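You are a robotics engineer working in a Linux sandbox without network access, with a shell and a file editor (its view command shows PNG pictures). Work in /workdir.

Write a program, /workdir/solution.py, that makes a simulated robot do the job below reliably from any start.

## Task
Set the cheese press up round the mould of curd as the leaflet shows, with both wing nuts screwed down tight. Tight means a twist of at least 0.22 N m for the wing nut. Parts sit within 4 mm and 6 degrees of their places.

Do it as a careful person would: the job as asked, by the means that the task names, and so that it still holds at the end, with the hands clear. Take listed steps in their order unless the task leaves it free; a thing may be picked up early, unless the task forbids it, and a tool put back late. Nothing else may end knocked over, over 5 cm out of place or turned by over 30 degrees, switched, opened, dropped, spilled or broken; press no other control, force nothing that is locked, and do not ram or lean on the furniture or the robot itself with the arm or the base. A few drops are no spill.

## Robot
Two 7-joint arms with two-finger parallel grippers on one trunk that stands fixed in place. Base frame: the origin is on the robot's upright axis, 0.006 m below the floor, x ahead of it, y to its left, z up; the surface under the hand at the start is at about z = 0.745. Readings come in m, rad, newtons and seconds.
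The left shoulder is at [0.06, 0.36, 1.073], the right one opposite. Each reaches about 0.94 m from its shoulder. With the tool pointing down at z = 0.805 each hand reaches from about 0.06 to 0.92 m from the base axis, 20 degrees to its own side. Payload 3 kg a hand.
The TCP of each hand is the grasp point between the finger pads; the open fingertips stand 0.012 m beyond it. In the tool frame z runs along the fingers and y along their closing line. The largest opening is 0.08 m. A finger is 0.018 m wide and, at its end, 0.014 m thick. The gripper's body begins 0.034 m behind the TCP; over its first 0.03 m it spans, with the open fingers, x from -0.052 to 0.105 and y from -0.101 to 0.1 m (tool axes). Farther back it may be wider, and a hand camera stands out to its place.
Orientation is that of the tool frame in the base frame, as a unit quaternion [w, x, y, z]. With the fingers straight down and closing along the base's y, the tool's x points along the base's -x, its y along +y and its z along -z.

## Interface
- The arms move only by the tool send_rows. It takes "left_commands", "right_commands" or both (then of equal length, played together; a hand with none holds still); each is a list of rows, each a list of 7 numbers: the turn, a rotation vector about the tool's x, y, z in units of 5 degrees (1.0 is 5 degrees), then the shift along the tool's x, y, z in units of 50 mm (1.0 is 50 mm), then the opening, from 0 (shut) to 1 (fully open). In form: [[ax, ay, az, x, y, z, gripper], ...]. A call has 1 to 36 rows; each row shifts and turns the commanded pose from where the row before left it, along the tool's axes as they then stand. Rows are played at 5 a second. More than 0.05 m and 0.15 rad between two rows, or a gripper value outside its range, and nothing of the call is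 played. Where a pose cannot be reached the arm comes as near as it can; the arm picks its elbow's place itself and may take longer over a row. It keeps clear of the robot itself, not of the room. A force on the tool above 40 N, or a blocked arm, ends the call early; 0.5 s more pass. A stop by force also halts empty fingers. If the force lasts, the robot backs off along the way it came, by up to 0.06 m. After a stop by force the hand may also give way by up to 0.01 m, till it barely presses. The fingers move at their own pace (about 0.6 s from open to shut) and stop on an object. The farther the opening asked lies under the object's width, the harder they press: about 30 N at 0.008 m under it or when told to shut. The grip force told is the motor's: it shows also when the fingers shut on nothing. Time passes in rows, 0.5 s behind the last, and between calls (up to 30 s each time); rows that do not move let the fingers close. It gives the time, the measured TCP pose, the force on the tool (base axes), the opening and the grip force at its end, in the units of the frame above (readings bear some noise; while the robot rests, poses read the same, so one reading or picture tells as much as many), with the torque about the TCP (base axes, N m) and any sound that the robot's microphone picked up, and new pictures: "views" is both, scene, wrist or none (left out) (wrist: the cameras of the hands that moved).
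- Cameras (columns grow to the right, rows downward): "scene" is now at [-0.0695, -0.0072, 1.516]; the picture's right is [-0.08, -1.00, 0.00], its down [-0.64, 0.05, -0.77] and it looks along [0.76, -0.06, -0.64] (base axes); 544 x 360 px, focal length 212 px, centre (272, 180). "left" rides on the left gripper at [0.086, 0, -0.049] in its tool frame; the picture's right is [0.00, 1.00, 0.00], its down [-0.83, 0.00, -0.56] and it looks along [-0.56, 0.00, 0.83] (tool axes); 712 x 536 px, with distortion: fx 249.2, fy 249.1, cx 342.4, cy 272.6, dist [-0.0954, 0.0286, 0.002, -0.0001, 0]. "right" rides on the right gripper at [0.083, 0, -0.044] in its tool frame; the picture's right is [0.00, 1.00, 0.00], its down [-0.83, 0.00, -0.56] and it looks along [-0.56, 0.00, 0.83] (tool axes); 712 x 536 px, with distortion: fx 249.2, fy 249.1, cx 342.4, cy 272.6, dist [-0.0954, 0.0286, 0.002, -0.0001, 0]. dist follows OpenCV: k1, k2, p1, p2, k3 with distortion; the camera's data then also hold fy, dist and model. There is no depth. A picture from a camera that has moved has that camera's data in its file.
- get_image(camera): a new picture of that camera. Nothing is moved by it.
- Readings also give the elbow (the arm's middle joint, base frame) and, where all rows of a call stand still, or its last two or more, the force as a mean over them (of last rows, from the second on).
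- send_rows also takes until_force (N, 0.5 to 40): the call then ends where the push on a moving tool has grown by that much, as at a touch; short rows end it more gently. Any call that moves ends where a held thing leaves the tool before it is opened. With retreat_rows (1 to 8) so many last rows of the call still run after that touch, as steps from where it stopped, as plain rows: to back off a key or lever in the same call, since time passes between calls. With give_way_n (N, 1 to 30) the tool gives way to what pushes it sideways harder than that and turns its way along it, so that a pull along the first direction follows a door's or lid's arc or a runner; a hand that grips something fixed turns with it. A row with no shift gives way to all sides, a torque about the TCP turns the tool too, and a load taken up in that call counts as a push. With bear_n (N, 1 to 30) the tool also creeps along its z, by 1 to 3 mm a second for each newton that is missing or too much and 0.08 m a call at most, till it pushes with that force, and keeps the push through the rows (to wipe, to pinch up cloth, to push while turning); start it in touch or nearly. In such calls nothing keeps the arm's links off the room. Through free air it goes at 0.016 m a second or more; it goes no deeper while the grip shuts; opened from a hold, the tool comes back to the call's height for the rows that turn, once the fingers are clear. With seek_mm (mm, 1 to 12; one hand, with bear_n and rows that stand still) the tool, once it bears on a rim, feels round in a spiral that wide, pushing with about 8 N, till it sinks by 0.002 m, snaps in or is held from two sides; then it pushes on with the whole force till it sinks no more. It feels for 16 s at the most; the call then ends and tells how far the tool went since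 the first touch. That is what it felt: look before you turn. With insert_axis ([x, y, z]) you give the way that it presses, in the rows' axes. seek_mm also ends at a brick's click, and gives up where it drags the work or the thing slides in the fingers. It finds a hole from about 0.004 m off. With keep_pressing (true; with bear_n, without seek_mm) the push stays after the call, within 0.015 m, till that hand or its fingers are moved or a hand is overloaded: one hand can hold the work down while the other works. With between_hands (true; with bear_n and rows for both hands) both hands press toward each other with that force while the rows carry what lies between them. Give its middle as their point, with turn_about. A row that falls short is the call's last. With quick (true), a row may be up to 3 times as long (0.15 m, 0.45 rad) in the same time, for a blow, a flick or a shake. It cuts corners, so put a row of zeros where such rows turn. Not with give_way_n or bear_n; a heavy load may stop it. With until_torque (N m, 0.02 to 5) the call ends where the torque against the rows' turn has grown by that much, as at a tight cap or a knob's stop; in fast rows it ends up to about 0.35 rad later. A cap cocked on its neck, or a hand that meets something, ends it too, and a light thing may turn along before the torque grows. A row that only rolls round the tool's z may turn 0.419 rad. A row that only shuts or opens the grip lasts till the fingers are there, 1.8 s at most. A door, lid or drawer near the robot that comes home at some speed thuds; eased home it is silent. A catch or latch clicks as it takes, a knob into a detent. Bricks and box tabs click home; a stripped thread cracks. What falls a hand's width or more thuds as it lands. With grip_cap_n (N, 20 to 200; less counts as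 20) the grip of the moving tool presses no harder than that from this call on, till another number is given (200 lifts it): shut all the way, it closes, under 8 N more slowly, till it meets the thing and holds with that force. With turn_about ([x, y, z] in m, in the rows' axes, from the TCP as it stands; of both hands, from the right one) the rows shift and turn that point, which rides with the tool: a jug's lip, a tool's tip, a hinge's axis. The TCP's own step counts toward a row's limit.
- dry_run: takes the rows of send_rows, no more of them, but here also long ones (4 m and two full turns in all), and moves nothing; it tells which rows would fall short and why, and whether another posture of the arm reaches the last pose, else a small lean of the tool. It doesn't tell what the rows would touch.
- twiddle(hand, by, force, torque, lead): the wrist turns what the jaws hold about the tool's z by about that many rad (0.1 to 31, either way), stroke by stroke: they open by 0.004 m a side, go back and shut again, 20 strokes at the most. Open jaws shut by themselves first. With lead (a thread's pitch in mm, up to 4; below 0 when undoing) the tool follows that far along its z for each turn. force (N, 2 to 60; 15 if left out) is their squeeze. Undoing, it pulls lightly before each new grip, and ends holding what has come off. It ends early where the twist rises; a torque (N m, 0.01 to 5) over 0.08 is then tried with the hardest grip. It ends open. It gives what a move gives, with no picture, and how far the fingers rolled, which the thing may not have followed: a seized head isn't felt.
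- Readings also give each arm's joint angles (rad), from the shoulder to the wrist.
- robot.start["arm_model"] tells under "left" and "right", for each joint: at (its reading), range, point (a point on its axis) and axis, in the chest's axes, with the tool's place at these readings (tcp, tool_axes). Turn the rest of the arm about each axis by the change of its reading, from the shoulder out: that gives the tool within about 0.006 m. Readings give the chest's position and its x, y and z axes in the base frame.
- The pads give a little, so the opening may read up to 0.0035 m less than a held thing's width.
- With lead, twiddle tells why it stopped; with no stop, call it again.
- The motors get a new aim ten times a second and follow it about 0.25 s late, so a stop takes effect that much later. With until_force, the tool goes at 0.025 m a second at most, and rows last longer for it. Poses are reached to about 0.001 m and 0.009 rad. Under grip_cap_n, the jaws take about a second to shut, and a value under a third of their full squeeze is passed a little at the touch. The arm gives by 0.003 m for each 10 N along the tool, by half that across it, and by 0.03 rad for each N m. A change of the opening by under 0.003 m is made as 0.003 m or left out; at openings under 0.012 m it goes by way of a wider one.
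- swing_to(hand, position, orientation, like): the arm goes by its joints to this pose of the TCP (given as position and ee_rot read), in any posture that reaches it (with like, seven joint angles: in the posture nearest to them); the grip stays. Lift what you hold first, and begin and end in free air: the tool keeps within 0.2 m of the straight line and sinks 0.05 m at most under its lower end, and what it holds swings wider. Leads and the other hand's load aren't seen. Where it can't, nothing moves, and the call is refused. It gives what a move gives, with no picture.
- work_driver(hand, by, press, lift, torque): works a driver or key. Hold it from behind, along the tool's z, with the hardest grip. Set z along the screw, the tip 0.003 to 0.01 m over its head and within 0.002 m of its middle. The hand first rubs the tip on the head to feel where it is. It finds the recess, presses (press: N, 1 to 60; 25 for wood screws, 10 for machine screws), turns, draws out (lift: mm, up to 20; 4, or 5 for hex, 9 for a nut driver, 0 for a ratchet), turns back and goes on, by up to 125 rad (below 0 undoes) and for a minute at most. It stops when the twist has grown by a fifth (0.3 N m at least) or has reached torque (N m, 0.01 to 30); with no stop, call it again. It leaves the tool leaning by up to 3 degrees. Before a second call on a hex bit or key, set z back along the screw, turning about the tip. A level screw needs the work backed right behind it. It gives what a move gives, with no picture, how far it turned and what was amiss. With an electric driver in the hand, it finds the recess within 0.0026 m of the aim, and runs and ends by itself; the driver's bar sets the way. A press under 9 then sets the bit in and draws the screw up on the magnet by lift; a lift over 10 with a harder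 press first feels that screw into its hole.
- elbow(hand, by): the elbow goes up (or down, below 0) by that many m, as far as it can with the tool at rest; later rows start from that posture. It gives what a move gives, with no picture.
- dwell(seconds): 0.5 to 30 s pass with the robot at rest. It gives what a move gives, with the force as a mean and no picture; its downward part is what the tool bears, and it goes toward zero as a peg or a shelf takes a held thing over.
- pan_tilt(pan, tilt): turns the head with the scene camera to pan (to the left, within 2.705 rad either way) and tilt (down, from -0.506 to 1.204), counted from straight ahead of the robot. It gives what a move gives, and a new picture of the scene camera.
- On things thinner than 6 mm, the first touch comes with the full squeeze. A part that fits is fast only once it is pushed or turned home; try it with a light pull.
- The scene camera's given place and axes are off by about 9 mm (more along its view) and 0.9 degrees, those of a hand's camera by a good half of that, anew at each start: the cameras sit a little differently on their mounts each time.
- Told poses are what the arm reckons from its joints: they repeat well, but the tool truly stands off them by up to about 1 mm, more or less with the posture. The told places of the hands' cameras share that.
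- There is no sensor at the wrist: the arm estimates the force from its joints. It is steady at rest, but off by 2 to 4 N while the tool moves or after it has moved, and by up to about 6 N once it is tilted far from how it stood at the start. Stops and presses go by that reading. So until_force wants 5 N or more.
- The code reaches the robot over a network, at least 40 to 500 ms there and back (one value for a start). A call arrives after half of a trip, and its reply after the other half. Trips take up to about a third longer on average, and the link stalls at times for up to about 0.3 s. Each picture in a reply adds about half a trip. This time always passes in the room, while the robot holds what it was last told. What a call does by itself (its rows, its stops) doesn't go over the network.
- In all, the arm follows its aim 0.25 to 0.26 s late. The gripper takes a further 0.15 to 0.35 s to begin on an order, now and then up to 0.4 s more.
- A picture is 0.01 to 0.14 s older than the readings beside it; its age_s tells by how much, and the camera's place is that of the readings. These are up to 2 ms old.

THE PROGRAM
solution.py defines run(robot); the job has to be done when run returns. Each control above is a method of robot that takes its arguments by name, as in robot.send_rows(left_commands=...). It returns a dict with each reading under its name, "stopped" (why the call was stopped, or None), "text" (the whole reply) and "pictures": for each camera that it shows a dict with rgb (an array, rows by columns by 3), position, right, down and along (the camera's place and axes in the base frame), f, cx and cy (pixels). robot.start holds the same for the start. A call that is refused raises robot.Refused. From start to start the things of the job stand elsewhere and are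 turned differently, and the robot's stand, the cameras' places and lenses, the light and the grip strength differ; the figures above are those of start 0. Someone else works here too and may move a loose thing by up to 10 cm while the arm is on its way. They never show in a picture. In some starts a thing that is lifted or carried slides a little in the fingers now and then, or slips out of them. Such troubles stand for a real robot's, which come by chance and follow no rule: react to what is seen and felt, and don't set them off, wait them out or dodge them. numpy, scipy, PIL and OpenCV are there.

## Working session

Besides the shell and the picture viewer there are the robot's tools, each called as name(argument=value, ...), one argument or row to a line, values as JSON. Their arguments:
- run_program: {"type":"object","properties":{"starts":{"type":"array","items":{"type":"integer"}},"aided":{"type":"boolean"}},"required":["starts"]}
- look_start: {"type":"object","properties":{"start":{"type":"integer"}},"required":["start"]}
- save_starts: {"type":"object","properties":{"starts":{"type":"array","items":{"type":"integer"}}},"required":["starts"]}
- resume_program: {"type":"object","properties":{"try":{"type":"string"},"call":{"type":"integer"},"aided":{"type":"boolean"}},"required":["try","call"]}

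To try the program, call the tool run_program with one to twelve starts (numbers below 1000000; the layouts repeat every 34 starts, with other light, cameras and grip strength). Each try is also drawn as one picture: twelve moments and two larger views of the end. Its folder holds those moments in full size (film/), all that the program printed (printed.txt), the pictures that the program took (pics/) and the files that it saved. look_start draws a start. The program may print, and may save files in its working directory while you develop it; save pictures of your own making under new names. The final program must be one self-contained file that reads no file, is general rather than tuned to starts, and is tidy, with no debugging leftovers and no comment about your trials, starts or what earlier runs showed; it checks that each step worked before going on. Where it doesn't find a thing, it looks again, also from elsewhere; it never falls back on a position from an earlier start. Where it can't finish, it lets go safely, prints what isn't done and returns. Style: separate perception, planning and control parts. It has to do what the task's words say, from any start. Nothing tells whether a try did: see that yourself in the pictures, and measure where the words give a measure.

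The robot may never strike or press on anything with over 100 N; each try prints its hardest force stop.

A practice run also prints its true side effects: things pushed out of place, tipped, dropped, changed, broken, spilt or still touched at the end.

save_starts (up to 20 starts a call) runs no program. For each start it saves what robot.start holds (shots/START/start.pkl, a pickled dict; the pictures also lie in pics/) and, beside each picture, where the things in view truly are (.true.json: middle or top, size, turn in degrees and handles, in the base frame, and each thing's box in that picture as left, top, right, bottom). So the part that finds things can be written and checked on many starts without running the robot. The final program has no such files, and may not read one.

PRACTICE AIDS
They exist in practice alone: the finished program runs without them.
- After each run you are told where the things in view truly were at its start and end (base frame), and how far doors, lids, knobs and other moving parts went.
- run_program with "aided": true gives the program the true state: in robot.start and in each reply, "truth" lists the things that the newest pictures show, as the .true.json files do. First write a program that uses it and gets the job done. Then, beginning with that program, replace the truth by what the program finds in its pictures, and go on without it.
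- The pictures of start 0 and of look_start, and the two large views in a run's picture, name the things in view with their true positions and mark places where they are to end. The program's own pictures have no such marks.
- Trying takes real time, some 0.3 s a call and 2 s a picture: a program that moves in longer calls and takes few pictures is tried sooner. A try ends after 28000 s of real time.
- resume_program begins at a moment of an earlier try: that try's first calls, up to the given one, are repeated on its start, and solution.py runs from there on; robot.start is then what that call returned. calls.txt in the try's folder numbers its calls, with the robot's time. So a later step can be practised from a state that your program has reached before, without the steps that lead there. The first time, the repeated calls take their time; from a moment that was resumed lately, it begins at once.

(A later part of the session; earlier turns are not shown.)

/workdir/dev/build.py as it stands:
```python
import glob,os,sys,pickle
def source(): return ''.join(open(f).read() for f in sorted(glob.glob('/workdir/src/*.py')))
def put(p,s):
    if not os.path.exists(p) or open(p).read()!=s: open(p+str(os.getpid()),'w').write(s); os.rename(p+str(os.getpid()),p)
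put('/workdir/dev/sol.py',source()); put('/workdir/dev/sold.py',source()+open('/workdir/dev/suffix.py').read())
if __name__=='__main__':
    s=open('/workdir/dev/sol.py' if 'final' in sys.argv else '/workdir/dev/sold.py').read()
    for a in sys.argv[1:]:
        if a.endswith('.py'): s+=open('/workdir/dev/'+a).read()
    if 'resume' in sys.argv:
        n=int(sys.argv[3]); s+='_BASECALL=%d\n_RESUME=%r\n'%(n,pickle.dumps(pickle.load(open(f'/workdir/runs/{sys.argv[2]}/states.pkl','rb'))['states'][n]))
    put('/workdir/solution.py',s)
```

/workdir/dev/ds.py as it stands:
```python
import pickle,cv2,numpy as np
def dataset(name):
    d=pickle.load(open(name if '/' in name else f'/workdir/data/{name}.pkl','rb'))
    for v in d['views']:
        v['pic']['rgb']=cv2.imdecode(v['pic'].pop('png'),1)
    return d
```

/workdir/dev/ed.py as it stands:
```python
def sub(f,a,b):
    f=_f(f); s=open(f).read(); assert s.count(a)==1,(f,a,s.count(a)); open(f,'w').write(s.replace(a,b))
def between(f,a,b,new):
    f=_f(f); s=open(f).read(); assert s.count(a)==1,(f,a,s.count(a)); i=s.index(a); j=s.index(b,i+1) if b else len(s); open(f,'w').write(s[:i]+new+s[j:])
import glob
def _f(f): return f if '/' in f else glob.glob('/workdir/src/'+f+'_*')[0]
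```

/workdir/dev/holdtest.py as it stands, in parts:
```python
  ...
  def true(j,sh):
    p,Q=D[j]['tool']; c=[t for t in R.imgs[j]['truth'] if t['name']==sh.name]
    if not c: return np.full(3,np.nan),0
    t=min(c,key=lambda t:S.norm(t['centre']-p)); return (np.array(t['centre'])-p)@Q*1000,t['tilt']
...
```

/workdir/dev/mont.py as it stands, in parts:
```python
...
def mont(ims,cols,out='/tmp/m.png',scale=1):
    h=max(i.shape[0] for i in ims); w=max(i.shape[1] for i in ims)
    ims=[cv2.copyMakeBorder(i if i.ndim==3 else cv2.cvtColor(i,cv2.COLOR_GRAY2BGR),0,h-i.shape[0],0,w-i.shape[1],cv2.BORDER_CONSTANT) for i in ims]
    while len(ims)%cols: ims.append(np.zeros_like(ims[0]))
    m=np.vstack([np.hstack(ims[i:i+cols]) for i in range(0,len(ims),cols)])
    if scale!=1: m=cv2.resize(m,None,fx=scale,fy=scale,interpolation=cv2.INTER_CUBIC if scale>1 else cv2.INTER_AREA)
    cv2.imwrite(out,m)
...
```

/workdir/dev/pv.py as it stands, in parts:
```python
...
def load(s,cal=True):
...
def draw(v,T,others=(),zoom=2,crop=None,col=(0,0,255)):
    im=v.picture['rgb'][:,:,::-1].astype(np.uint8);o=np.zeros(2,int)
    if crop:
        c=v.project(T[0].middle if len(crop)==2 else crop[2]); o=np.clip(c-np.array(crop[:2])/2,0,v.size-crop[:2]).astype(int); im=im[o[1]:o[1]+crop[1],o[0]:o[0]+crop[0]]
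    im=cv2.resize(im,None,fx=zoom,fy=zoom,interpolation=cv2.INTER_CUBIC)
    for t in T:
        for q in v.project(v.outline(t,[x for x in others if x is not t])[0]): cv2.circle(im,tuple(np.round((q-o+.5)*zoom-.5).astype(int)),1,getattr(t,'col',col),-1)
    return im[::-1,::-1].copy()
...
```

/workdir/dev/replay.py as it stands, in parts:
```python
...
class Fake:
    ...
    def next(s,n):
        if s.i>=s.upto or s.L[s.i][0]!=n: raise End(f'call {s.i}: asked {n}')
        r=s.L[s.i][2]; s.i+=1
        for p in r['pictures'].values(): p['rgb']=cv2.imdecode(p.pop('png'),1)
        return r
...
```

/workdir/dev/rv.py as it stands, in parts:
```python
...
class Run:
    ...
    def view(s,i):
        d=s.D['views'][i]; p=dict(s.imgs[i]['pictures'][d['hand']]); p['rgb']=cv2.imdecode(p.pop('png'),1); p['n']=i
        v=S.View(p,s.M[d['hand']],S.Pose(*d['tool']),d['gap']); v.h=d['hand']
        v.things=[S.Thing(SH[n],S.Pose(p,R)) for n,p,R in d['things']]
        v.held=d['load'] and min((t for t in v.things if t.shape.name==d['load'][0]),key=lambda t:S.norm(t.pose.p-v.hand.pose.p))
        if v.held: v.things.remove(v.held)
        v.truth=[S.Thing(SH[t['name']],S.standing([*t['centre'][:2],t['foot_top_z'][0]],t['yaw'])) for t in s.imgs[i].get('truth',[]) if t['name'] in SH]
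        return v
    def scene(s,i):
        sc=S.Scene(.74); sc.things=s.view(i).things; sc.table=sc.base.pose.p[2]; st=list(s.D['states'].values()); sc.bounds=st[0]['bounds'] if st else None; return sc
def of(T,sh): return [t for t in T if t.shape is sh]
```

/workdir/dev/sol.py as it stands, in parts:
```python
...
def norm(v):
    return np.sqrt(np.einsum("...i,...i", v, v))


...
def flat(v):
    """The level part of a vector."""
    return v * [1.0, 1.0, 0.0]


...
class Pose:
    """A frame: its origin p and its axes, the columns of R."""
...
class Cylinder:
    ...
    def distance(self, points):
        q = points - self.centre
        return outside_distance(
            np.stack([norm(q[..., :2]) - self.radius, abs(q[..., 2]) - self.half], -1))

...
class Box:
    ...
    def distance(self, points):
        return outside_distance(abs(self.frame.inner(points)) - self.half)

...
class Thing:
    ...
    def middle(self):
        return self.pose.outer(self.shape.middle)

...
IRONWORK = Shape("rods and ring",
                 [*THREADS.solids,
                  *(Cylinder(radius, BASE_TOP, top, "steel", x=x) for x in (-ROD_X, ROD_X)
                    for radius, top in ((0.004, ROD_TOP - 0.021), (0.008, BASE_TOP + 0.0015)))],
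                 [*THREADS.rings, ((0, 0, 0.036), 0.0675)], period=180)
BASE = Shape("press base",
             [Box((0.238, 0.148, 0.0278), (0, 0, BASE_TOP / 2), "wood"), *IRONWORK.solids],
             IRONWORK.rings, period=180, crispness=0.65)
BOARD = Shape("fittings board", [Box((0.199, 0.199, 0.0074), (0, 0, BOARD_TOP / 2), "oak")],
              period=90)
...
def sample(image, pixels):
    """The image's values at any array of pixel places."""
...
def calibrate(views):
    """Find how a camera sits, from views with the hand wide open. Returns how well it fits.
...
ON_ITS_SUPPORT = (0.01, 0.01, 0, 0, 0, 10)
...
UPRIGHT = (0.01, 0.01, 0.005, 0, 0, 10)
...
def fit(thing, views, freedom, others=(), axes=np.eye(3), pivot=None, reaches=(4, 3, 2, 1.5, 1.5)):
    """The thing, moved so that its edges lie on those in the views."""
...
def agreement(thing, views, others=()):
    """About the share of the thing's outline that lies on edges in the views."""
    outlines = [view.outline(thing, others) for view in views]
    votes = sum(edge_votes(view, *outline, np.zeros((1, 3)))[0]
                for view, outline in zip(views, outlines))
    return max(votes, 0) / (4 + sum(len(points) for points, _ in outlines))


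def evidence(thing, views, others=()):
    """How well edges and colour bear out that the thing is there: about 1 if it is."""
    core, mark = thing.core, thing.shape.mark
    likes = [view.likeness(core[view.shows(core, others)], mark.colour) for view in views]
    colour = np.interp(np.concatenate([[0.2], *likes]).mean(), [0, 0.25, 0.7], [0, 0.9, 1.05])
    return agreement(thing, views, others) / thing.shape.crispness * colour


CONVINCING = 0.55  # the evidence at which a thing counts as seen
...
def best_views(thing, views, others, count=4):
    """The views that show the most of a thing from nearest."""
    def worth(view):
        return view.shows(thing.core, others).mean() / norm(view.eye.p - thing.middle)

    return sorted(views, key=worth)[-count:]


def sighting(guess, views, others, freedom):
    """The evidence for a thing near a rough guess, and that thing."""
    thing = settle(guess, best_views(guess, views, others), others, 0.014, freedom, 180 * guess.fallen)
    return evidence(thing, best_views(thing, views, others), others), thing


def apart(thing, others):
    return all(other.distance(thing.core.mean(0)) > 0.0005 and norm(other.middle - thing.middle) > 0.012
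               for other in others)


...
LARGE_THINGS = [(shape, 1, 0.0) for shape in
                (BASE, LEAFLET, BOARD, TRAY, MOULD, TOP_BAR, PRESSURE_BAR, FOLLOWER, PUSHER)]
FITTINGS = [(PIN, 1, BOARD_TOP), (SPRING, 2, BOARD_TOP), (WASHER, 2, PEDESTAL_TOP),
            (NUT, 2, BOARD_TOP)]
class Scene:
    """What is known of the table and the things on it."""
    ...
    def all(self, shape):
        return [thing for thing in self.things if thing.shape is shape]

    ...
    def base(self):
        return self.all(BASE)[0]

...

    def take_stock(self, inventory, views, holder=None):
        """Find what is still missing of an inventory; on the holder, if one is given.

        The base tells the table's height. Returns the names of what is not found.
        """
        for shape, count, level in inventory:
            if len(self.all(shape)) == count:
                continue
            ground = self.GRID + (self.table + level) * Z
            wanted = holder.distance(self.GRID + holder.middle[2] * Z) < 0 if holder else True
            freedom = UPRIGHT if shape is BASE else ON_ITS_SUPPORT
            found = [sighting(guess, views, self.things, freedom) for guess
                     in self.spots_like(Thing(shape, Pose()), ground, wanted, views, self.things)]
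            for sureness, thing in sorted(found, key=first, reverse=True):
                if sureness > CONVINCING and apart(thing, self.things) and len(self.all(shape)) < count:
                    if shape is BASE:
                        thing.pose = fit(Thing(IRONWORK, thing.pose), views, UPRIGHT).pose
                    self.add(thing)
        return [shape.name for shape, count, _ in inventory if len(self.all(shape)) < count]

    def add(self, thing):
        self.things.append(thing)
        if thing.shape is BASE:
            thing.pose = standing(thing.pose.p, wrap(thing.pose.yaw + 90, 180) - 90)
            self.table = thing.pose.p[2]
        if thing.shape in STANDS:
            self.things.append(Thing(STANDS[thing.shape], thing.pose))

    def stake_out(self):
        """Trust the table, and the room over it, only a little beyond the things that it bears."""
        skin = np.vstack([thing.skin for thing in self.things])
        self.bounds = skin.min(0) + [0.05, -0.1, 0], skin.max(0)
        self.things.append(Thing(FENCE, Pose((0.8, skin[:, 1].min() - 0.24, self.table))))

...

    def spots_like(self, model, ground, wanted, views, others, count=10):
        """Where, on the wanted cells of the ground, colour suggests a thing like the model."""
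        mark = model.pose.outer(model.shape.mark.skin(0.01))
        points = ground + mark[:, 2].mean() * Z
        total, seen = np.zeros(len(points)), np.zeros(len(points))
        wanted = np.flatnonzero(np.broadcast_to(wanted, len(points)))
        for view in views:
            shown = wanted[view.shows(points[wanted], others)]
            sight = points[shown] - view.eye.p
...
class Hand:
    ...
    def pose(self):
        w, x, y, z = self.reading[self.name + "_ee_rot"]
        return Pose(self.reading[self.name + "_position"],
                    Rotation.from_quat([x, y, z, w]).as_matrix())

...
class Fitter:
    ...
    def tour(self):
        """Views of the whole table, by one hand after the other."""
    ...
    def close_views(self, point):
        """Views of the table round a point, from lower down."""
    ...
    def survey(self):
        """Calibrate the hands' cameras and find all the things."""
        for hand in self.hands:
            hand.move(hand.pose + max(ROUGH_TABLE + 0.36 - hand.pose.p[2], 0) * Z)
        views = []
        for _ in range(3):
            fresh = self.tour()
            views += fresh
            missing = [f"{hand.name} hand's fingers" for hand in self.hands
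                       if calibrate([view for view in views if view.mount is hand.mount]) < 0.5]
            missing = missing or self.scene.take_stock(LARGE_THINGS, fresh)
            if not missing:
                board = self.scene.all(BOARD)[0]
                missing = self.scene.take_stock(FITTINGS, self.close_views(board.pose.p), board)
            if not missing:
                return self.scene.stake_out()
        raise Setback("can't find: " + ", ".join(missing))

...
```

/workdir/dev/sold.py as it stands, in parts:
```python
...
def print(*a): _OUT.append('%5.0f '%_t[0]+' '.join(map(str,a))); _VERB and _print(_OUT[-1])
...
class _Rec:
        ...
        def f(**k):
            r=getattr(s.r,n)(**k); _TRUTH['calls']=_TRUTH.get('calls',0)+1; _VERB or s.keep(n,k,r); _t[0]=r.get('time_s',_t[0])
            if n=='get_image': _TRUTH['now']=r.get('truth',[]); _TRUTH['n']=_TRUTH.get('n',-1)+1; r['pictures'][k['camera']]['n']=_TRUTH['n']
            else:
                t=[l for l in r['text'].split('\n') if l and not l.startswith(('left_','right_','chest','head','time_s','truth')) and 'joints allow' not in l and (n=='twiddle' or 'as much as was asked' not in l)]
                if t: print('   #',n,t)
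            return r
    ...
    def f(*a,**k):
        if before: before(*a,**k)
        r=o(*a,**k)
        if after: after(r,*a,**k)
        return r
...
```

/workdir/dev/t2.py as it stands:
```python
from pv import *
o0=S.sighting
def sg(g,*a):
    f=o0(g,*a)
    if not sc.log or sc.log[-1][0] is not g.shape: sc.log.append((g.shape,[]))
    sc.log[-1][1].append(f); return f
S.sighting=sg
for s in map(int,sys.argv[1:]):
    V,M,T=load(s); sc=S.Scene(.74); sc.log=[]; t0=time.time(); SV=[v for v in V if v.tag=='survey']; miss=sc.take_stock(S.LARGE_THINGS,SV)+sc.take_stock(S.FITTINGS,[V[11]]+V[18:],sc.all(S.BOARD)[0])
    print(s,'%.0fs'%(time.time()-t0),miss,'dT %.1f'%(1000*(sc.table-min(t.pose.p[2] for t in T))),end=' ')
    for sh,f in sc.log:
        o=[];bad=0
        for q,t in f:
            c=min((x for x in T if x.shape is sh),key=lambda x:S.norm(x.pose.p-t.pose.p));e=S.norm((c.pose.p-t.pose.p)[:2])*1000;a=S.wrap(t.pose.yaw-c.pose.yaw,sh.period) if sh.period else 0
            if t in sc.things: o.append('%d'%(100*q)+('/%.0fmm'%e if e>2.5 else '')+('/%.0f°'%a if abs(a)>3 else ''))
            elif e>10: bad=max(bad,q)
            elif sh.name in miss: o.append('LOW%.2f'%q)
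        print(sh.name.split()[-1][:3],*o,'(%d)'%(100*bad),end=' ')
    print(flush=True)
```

View /tmp/m.png

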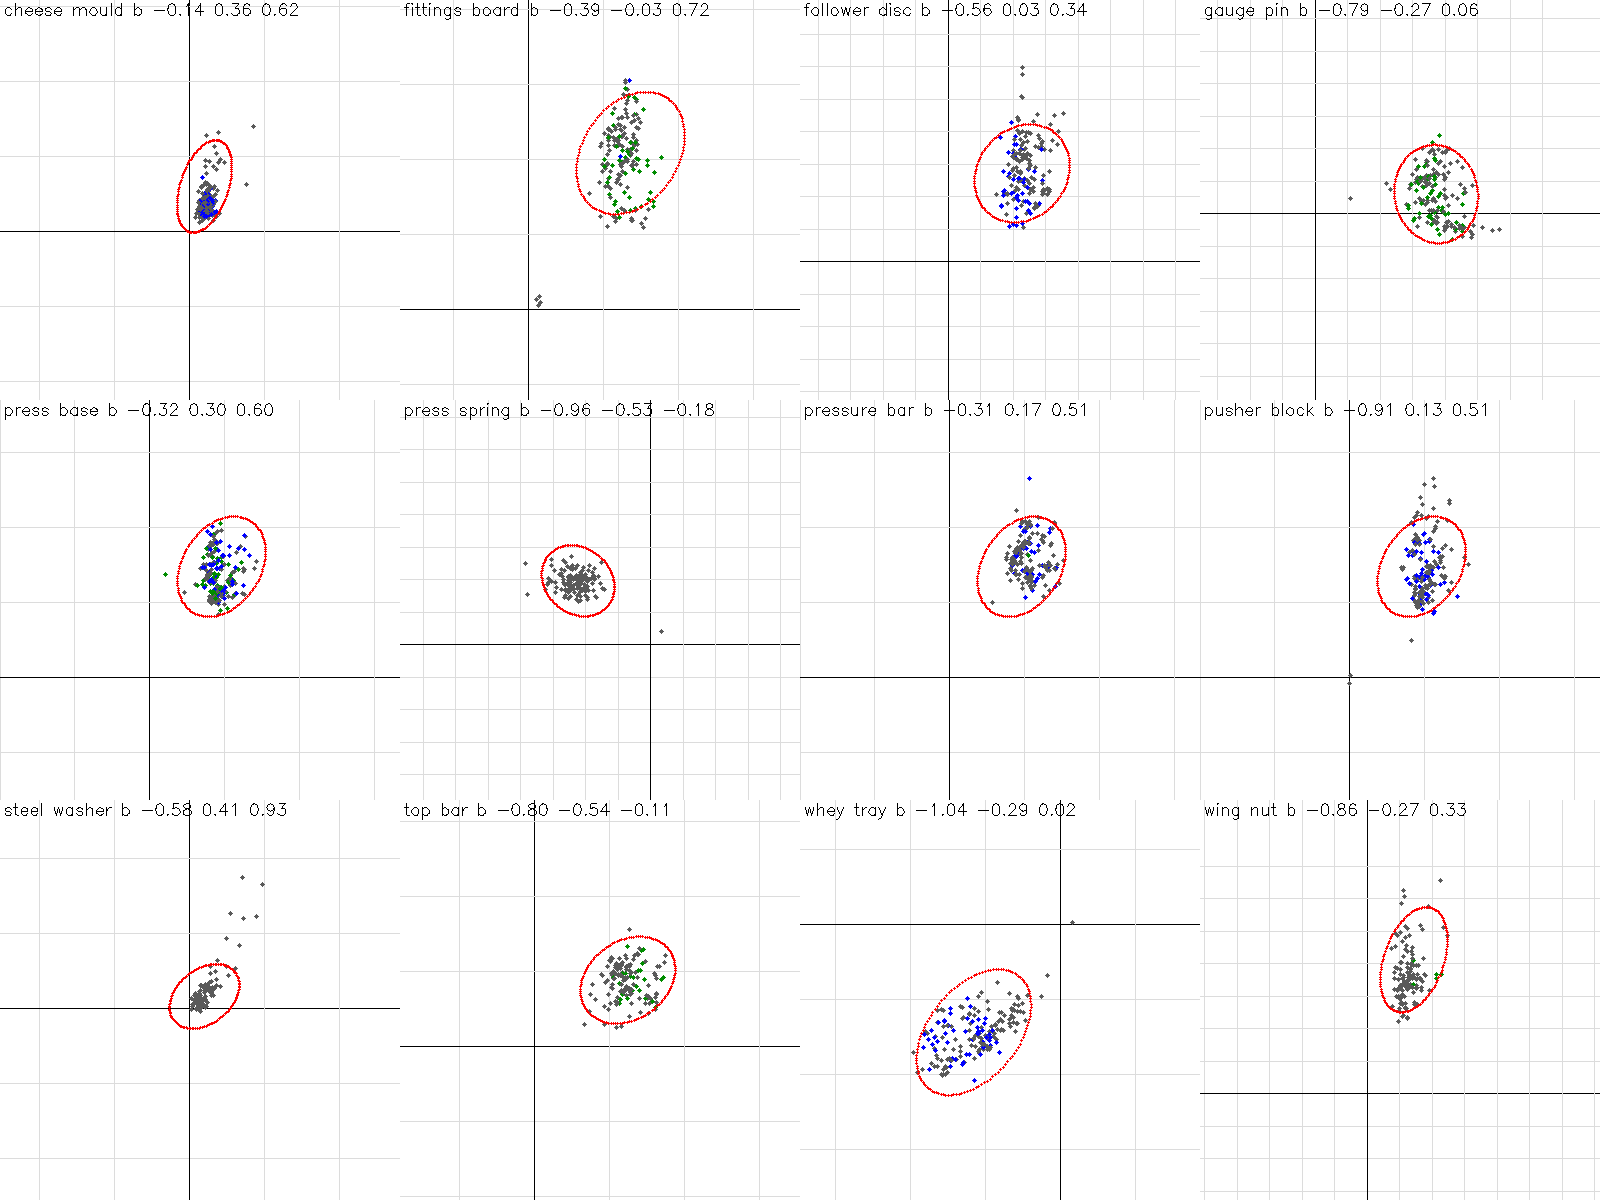

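```bash
cd /workdir/dev && python - <<'E'
from ed import *
between('c','# Tints against','def sample(','''# Tints against the grey table top in the same picture, and their spreads.
COLOURS = {
    "table": ((-0.05, 0.0, 0.0), (0.22, 0.04, 0.045)),
    "wood": ((0.15, 0.25, 0.38), (0.50, 0.12, 0.21)),
    "oak": ((-0.05, 0.33, 0.53), (0.45, 0.13, 0.26)),
    "walnut": ((-0.55, 0.31, 0.22), (0.38, 0.15, 0.15)),
    "white": ((0.52, 0.06, 0.08), (0.30, 0.08, 0.09)),
    "cream": ((0.33, 0.06, 0.13), (0.35, 0.08, 0.15)),
    "blue": ((-0.28, -0.29, -0.36), (0.65, 0.22, 0.19)),
    "orange": ((0.0, 0.60, 0.78), (0.50, 0.22, 0.50)),
    "green": ((-0.54, -0.58, 0.49), (0.70, 0.32, 0.24)),
    "steel": ((0.33, 0.05, 0.04), (0.55, 0.11, 0.12)),
    "brass": ((-0.33, 0.34, 1.05), (0.70, 0.21, 0.40)),
    "red": ((-0.25, 0.95, 0.15), (0.45, 0.32, 0.38)),
}


def resemblance(tints, colour):
    mean, spread = COLOURS[colour]
    return np.exp(-0.5 * norm((tints - mean) / spread) ** 2)


''')
E
cat t6.py; python - <<'E'
import json,os,numpy as np
# how far things lie from the base
D={}
for s in os.listdir('../shots'):
    T=json.load(open(f'../shots/{s}/pics/000_scene.true.json'))['things']; b=np.array([t for t in T if 'base' in t['name']][0]['centre'])
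    for t in T: D.setdefault(t['name'],[]).append([*t['centre'][:2],*(t['centre']-b)[:2],np.linalg.norm((t['centre']-b)[:2])])
for n,v in D.items(): print(n,np.min(v,0).round(2),np.max(v,0).round(2))
E
```

```text
"fittings survey on the close views of real runs"
from rv import *
o0=S.sighting
def sg(g,*a): f=o0(g,*a); log.append(f); return f
S.sighting=sg
for r in sys.argv[1:]:
    R=Run(r); T=R.view(14).things; sc=R.scene(12); sc.things=[t for t in sc.things if t.shape in [x[0] for x in S.LARGE_THINGS]]; log=[]
    miss=sc.take_stock(S.FITTINGS,[R.view(i) for i in (10,11,12)],sc.all(S.BOARD)[0]); o=f'{r} {miss}'
    for sh in (S.PIN,S.SPRING,S.WASHER,S.NUT):
        L=[f for f in log if f[1].shape is sh]; o+=' %s'%sh.name[-3:]+''.join(' %d@%d'%(100*q,i) for i,(q,t) in enumerate(L) if t in sc.things)+' (%d)'%(100*max([0]+[q for q,t in L if min(S.norm(t.pose.p-x.pose.p) for x in of(T,sh))>.012]))
    print(o,flush=True)
cheese press base [ 0.65 -0.11  0.    0.    0.  ] [0.72 0.11 0.   0.   0.  ]
whey tray [ 0.58  0.14 -0.12  0.2   0.21] [0.73 0.32 0.03 0.27 0.29]
cheese mould [0.74 0.12 0.04 0.16 0.22] [0.92 0.33 0.22 0.26 0.32]
follower disc [ 0.68  0.27 -0.01  0.32  0.34] [0.89 0.49 0.2  0.43 0.44]
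pusher block [ 0.54  0.2  -0.17  0.28  0.29] [0.8  0.5  0.1  0.43 0.43]
pressure bar [ 0.8  -0.09  0.12 -0.05  0.12] [0.88 0.13 0.2  0.06 0.21]
gauge pin [ 0.64 -0.49 -0.03 -0.43  0.32] [ 0.82 -0.28  0.13 -0.32  0.44]
press spring [ 0.66 -0.42 -0.02 -0.36  0.18] [ 0.82 -0.14  0.12 -0.18  0.37]
top bar [ 0.78 -0.42  0.11 -0.35  0.26] [ 0.92 -0.16  0.24 -0.21  0.38]
steel washer [ 0.59 -0.4  -0.08 -0.35  0.19] [ 0.75 -0.15  0.06 -0.19  0.35]
wing nut [ 0.52 -0.4  -0.15 -0.35  0.21] [ 0.68 -0.15 -0.01 -0.18  0.36]
fittings board [ 0.59 -0.4  -0.08 -0.34  0.26] [ 0.74 -0.21  0.05 -0.25  0.34]
leaflet [1.   0.16 0.31 0.11 0.33] [1.02 0.2  0.31 0.13 0.33]
```

```bash
cd /workdir/dev && python - <<'E'
from ed import *
between('d','    def take_stock(','    def add(','''    def take_stock(self, inventory, views, holder=None):
        """Find what is still missing of an inventory; on the holder, if one is given.

        The base tells the table's height. Returns the names of what is not found.
        """
        for shape, count, level in inventory:
            if len(self.all(shape)) == count:
                continue
            guesses = self.spots_like(Thing(shape, Pose()), self.GRID + (self.table + level) * Z,
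                                      self.region(holder), views, self.things, 14)
            freedom = UPRIGHT if shape is BASE else ON_ITS_SUPPORT
            found = [sighting(guess, views, self.things, freedom) for guess in guesses]
            for sureness, thing in sorted(found, key=first, reverse=True):
                wanted = len(self.all(shape)) < count
                if wanted and sureness > CONVINCING and apart(thing, self.things):
                    if shape is BASE:
                        thing.pose = fit(Thing(IRONWORK, thing.pose), views, UPRIGHT).pose
                    self.add(thing)
        return [shape.name for shape, count, _ in inventory if len(self.all(shape)) < count]

    def region(self, holder):
        """The cells under the holder; without one, those round the base once that is found."""
        if holder:
            return holder.distance(self.GRID + holder.middle[2] * Z) < 0
        return norm(self.GRID - (flat(self.base.pose.p) if self.things else self.GRID.mean(0))) < 0.5

''')
sub('d','views, others, count=10):','views, others, count):')
E
cat > t7.py <<'E'
"whole survey on the views of real runs"
from rv import *
o0=S.sighting
def sg(g,*a): f=o0(g,*a); log.append(f); return f
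S.sighting=sg
for r in sys.argv[1:]:
    R=Run(r); V=[R.view(i) for i in range(10)]; T=[t for v in V for t in v.truth] or R.view(14).things; sc=S.Scene(.74); log=[]; t0=time.time()
    k=next(i for i in range(10,40) if S.norm(R.view(i).hand.pose.p[2]-.74)<.3) if 0 else next(i for i in range(10,40) if R.D['views'][i]['tool'][0][2]<1.05)
    miss=sc.take_stock(S.LARGE_THINGS,V); miss+=sc.take_stock(S.FITTINGS,[R.view(i) for i in range(k,k+3)],sc.all(S.BOARD)[0]); o=f'{r[4:]} {time.time()-t0:.0f}s {miss}'
    for sh,_,_ in S.LARGE_THINGS+S.FITTINGS:
        e=lambda t:min(S.norm((t.pose.p-x.pose.p)[:2]) for x in of(T,sh) or [t])*(sh is not S.LEAFLET)
        L=[f for f in log if f[1].shape is sh]; o+=' %s'%sh.name.split()[-1][:3]+''.join(' %d'%(100*q)+('@%d'%i)*(i>1)+'!'*int(e(t)>.004) for i,(q,t) in enumerate(L) if t in sc.things)+'(%d)'%(100*max([0]+[q for q,t in L if e(t)>.012]))
    print(o,flush=True)
E
python build.py; (OMP_NUM_THREADS=1 python t7.py 023_start{3,4,5,10,11,13,14,15} > /tmp/a & OMP_NUM_THREADS=1 python t7.py 023_start{16,17,18,19} 022_start{1,6,7,8,9} > /tmp/b; wait; cat /tmp/a /tmp/b)
```

```text
start3 42s [] bas 100(33) lea 103(0) boa 108(62) tra 111(2) mou 108(12) bar 105(44) bar 108(34) dis 103(23) blo 106(22) pin 112(3) spr 104 104(0) was 108 109(17) nut 86 94@2(32)
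start4 40s [] bas 96(19) lea 108(0) boa 111(34) tra 118(0) mou 106(13) bar 107(35) bar 111(37) dis 103(29) blo 108(26) pin 115(5) spr 104 108(0) was 116 114(20) nut 108 122@2(39)
start5 39s [] bas 98(19) lea 106(0) boa 107(39) tra 114(1) mou 104(14) bar 105(32) bar 106(36) dis 103(22) blo 92(29) pin 112(5) spr 108 111(0) was 113 111(15) nut 104 122(30)
start10 40s [] bas 92(29) lea 109(0) boa 99(46) tra 113(0) mou 104(12) bar 109(33) bar 107(38) dis 95(16) blo 93(28) pin 117(6) spr 105 110(1) was 113 114(17) nut 119 106(29)
start11 40s [] bas 103(19) lea 112(0) boa 108(33) tra 114(1) mou 102(15) bar 108(41) bar 106(41) dis 103(34) blo 101(20) pin 113(7) spr 116 110(0) was 118 113(12) nut 121 111@2(27)
start13 38s [] bas 100(37) lea 109(0) boa 98(49) tra 118(1) mou 104(10) bar 108(47) bar 105(32) dis 104(15) blo 98(22) pin 119(8) spr 114 108(0) was 114 116(15) nut 101 100(13)
start14 39s [] bas 98(20) lea 116(0) boa 110(53) tra 109(0) mou 103(14) bar 100(39) bar 111(34) dis 95(34) blo 93(23) pin 113(6) spr 109 107(0) was 114 116(19) nut 118@2 108@4(42)
start15 40s [] bas 94(24) lea 102(0) boa 108(38) tra 109(0) mou 99(15) bar 111(47) bar 107(38) dis 92(30) blo 91(25) pin 109(8) spr 115 112(0) was 109 111(33) nut 118 110(23)
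start16 43s [] bas 90(24) lea 101(0) boa 102(49) tra 109(3) mou 99(19) bar 109(69) bar 107(39) dis 96(22) blo 93(27) pin 121(7) spr 110 113(0) was 117 115(9) nut 111 105(22)
start17 38s [] bas 101(22) lea 100(0) boa 99(45) tra 116(2) mou 103@2(12) bar 106(66) bar 110(26) dis 103(29) blo 108(33) pin 118(24) spr 116 113(0) was 117 115(12) nut 128 117(19)
start18 39s [] bas 96(17) lea 117(0) boa 102(49) tra 117(0) mou 109(18) bar 105(35) bar 111(36) dis 105(24) blo 112(24) pin 114(13) spr 119 121(0) was 116 117(15) nut 129 109(18)
start19 38s [] bas 94(35) lea 115(0) boa 98(38) tra 112(0) mou 103(7) bar 103(39) bar 99(32) dis 100(15) blo 96(34) pin 102(13) spr 105 101(0) was 113 112(9) nut 98 91(18)
start1 39s [] bas 96(44) lea 96(0) boa 97(49) tra 114(3) mou 98(11) bar 109(36) bar 107(31) dis 92(20) blo 96(36) pin 108(8) spr 107 109(0) was 115 111(14) nut 110 102(21)
start6 38s [] bas 95(18) lea 107(0) boa 106(52) tra 115(0) mou 102(17) bar 103(56) bar 105(57) dis 102(29) blo 97(34) pin 95(5) spr 99 103(0) was 112 114(17) nut 91@2 88@3(33)
start7 38s [] bas 94(23) lea 96(0) boa 101(38) tra 115(1) mou 102(8) bar 108(48) bar 107(34) dis 101(27) blo 99(20) pin 113(6) spr 112 113(0) was 118 114(23) nut 111 127(26)
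start8 40s [] bas 101(26) lea 110(0) boa 109(53) tra 115(0) mou 102(10) bar 103(42) bar 104(33) dis 101(29) blo 96(32) pin 110(4) spr 108 108(0) was 116 115(9) nut 110 100@2(24)
start9 37s [] bas 96(32) lea 102(0) boa 111(54) tra 109(0) mou 105(22) bar 109(60) bar 104(40) dis 91(40) blo 92(33) pin 101(6) spr 116 116(0) was 116 118(18) nut 116 105@3(31)
```

```bash
cd /workdir/dev && (OMP_NUM_THREADS=1 python t2.py 0 1 2 3 4 5 > /tmp/a & OMP_NUM_THREADS=1 python t2.py 6 7 8 9 10 11 > /tmp/b; wait; cat /tmp/a /tmp/b); cat reloc.py; cat sb tl
```

```text
0 37s [] dT 0.4 bas 104 (35) lea 113 (59) boa 109 (61) tra 112 (2) mou 104 (51) bar 100 (52) bar 105 (47) dis 99 (35) blo 107 (29) pin 96 (7) spr 114 111 (0) was 114 116 (13) nut 99 106 (25) 
1 36s [] dT 0.2 bas 97 (23) lea 96/4mm (54) boa 99 (54) tra 110 (4) mou 98 (18) bar 109 (39) bar 105 (30) dis 89 (20) blo 95 (25) pin 104 (6) spr 113 118 (0) was 115 115 (10) nut 85 97 (19) 
2 33s [] dT 0.0 bas 97 (24) lea 110/3mm (59) boa 103 (54) tra 111 (2) mou 85/5mm (12) bar 101 (52) bar 106 (34) dis 97 (25) blo 103 (16) pin 102 (6) spr 105 112 (0) was 117 117 (14) nut 74 91 (30) 
3 35s [] dT -0.3 bas 102 (44) lea 104 (38) boa 106 (42) tra 110 (3) mou 109 (22) bar 104 (48) bar 105 (40) dis 94 (25) blo 104 (31) pin 77 (4) spr 110 113 (0) was 114 118 (17) nut 111 101 (31) 
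4 38s [] dT 0.9 bas 98 (19) lea 111/3mm (70) boa 106 (35) tra 114 (0) mou 105 (17) bar 105 (48) bar 112 (93) dis 96 (32) blo 104 (29) pin 85 (4) spr 113 111 (0) was 116 113 (11) nut 100 108 (25) 
5 38s [] dT 1.1 bas 98 (18) lea 103/3mm (56) boa 104 (49) tra 112 (2) mou 106 (15) bar 100 (53) bar 105 (39) dis 97 (23) blo 91 (24) pin 83 (6) spr 109 111 (0) was 112 110 (12) nut 100 95 (28) 
6 37s [] dT 1.3 bas 95 (19) lea 110/4mm (55) boa 105 (54) tra 112 (0) mou 102 (10) bar 101 (42) bar 107 (47) dis 95 (29) blo 93 (31) pin 89 (12) spr 108 101 (0) was 112 114 (8) nut 85 87 (25) 
7 36s [] dT 0.5 bas 96 (21) lea 93 (67) boa 100 (36) tra 115 (0) mou 101 (31) bar 106 (60) bar 106 (42) dis 100 (31) blo 101 (31) pin 99 (12) spr 114 111 (0) was 120 116 (16) nut 103 111 (23) 
8 36s [] dT -0.4 bas 100 (23) lea 114/4mm (69) boa 108 (56) tra 115 (0) mou 102 (22) bar 100 (46) bar 107 (41) dis 98 (29) blo 100 (32) pin 91 (4) spr 116 115 (0) was 118 117 (13) nut 103 100 (31) 
9 37s [] dT -0.0 bas 97 (26) lea 109/3mm (60) boa 109 (57) tra 110 (0) mou 104 (17) bar 108 (56) bar 105 (44) dis 89 (36) blo 94 (30) pin 97 (7) spr 119 120 (0) was 118 118 (13) nut 102 112 (34) 
10 39s [] dT -0.2 bas 98 (22) lea 110/3mm (58) boa 100 (48) tra 110 (0) mou 101 (12) bar 107 (43) bar 107 (39) dis 95 (18) blo 94 (25) pin 105 (4) spr 106 118 (0) was 116 117 (8) nut 102 99 (19) 
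11 37s [] dT -1.0 bas 103 (21) lea 109/4mm (62) boa 106 (32) tra 110 (0) mou 99 (24) bar 104 (46) bar 105 (41) dis 98 (37) blo 59 (35) pin 92 (11) spr 109 115 (0) was 119 116 (11) nut 110 113 (28) 
from rv import *
for r,sh,a,b,c in (('021_start5',S.PUSHER,37,47,50),('021_start13',S.FOLLOWER,30,40,43)):
    R=Run(r); sc=R.scene(a); t=sc.all(sh)[0]
    for V in ([R.view(i) for i in range(a,b)],[R.view(i) for i in range(b,c)]):
        P={x:x.pose for x in sc.things}; t0=time.time(); ok=sc.refresh(V,t); tr=[x for v in V for x in of(v.truth,sh)][-1]
        print(r,ok,1000*(t.pose.p-tr.pose.p),t.pose.tilt,[x.shape.name for x in P if x.pose is not P[x]],'%.0fs'%(time.time()-t0))
#!/bin/bash
# setbacks of a batch
for d in $(ls -d /workdir/runs/$1_start* | sort -V); do r=$(basename $d); echo "## $r: $(grep -a 'Looking again\|Giving up\|is set up\|Error' $d/log.txt | sed 's/^ *//; s/Looking again: //; s/the //g; s/is not where it was expected/notthere/; s/The press is set up.*/DONE/' | tr '\n' ' ')"; done
#!/bin/bash
# tightening in short
for r in "$@"; do echo "## $r"; W=400 ./lg $r | sed -n '/== tighten/,/== install/p' | sed 's/np.float64(\([0-9.]*\))/\1/g' | awk '
/screw_down/{printf "\n%s %s:",$1,$NF; next}
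/measure wing/{match($0,/\[[0-9]+\]/); n=substr($0,RSTART+1,RLENGTH-2); match($0,/ev [0-9.]+/); printf " %s:%s",n,substr($0,RSTART+3,RLENGTH-3); next}
/  screw /{s=$0; gsub(/[^0-9. -]/,"",s); split(s,a," "); printf " | S%s at %s (%s/%s)",a[2],a[3],a[7],a[10]; next}
/twiddle/{match($0,/rolled: [0-9.]+/); printf " r%.1f%s",substr($0,RSTART+8,RLENGTH-8)/6.283,($0~/stopped/?"!":""); next}
/squeeze/{printf " Q%s",$NF; next}
/Looking/{printf " {LOOK}"}' ; echo; done
```

```bash
cd /workdir/dev && python - <<'E'
from pv import *
V,M,T=load(11); SV=[v for v in V if v.tag=='survey']; t=[x for x in T if x.shape is S.PUSHER][0]; O=[x for x in T if x is not t]
B=S.best_views(t,SV,O); q,t=S.sighting(t,SV,O,S.ON_ITS_SUPPORT); print(q,[(round(S.agreement(t,[v],O),2),round(S.evidence(t,[v],O),2)) for v in B])
mont([draw(v,[t],O,3,crop=(110,110)) for v in B],4)
E
```

```text
0.5911017895430368 [(0.0, np.float64(0.0)), (0.0, np.float64(0.0)), (np.float64(0.8), np.float64(1.04)), (np.float64(0.73), np.float64(0.96))]
```

View /tmp/m.png

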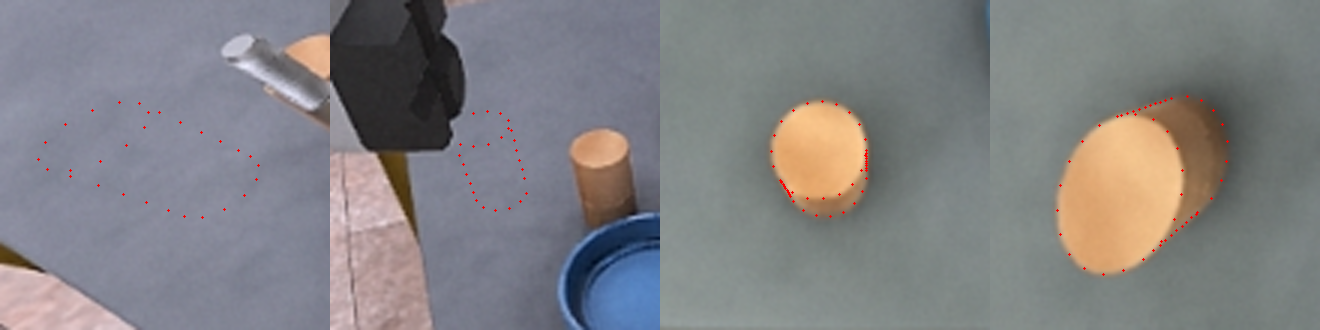

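```bash
cd /workdir/dev && python - <<'E'
from ed import *
sub('d','def take_stock(self, inventory, views, holder=None):','def take_stock(self, inventory, views, holder=None, needed=CONVINCING):')
sub('d','if wanted and sureness > CONVINCING and apart','if wanted and sureness > needed and apart')
between('f','''        for _ in range(3):
            fresh = self.tour()''','''            if not missing:
                return self.scene.stake_out()''','''        for needed in CONVINCING + np.array([0.2, 0.1, 0]):
            fresh = self.tour()
            views += fresh
            missing = [f"{hand.name} hand's fingers" for hand in self.hands
                       if calibrate([view for view in views if view.mount is hand.mount]) < 0.5]
            missing = missing or self.scene.take_stock(LARGE_THINGS, fresh, None, needed)
            if not missing:
                board = self.scene.all(BOARD)[0]
                fresh = self.close_views(board.pose.p)
                missing = self.scene.take_stock(FITTINGS, fresh, board, needed)
''')
E
python reloc.py; python lint.py; python build.py
```

```text
021_start5 True [-0.89  0.55  1.03] 0.0 ['pusher block'] 49s
021_start5 True [-0.45  0.26  1.03] 0.0 ['pusher block'] 3s
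021_start13 True [-0.42  1.42 -0.27] 0.0 ['follower disc'] 3s
021_start13 True [-0.22  0.64 -0.27] 0.0 ['follower disc'] 1s
```

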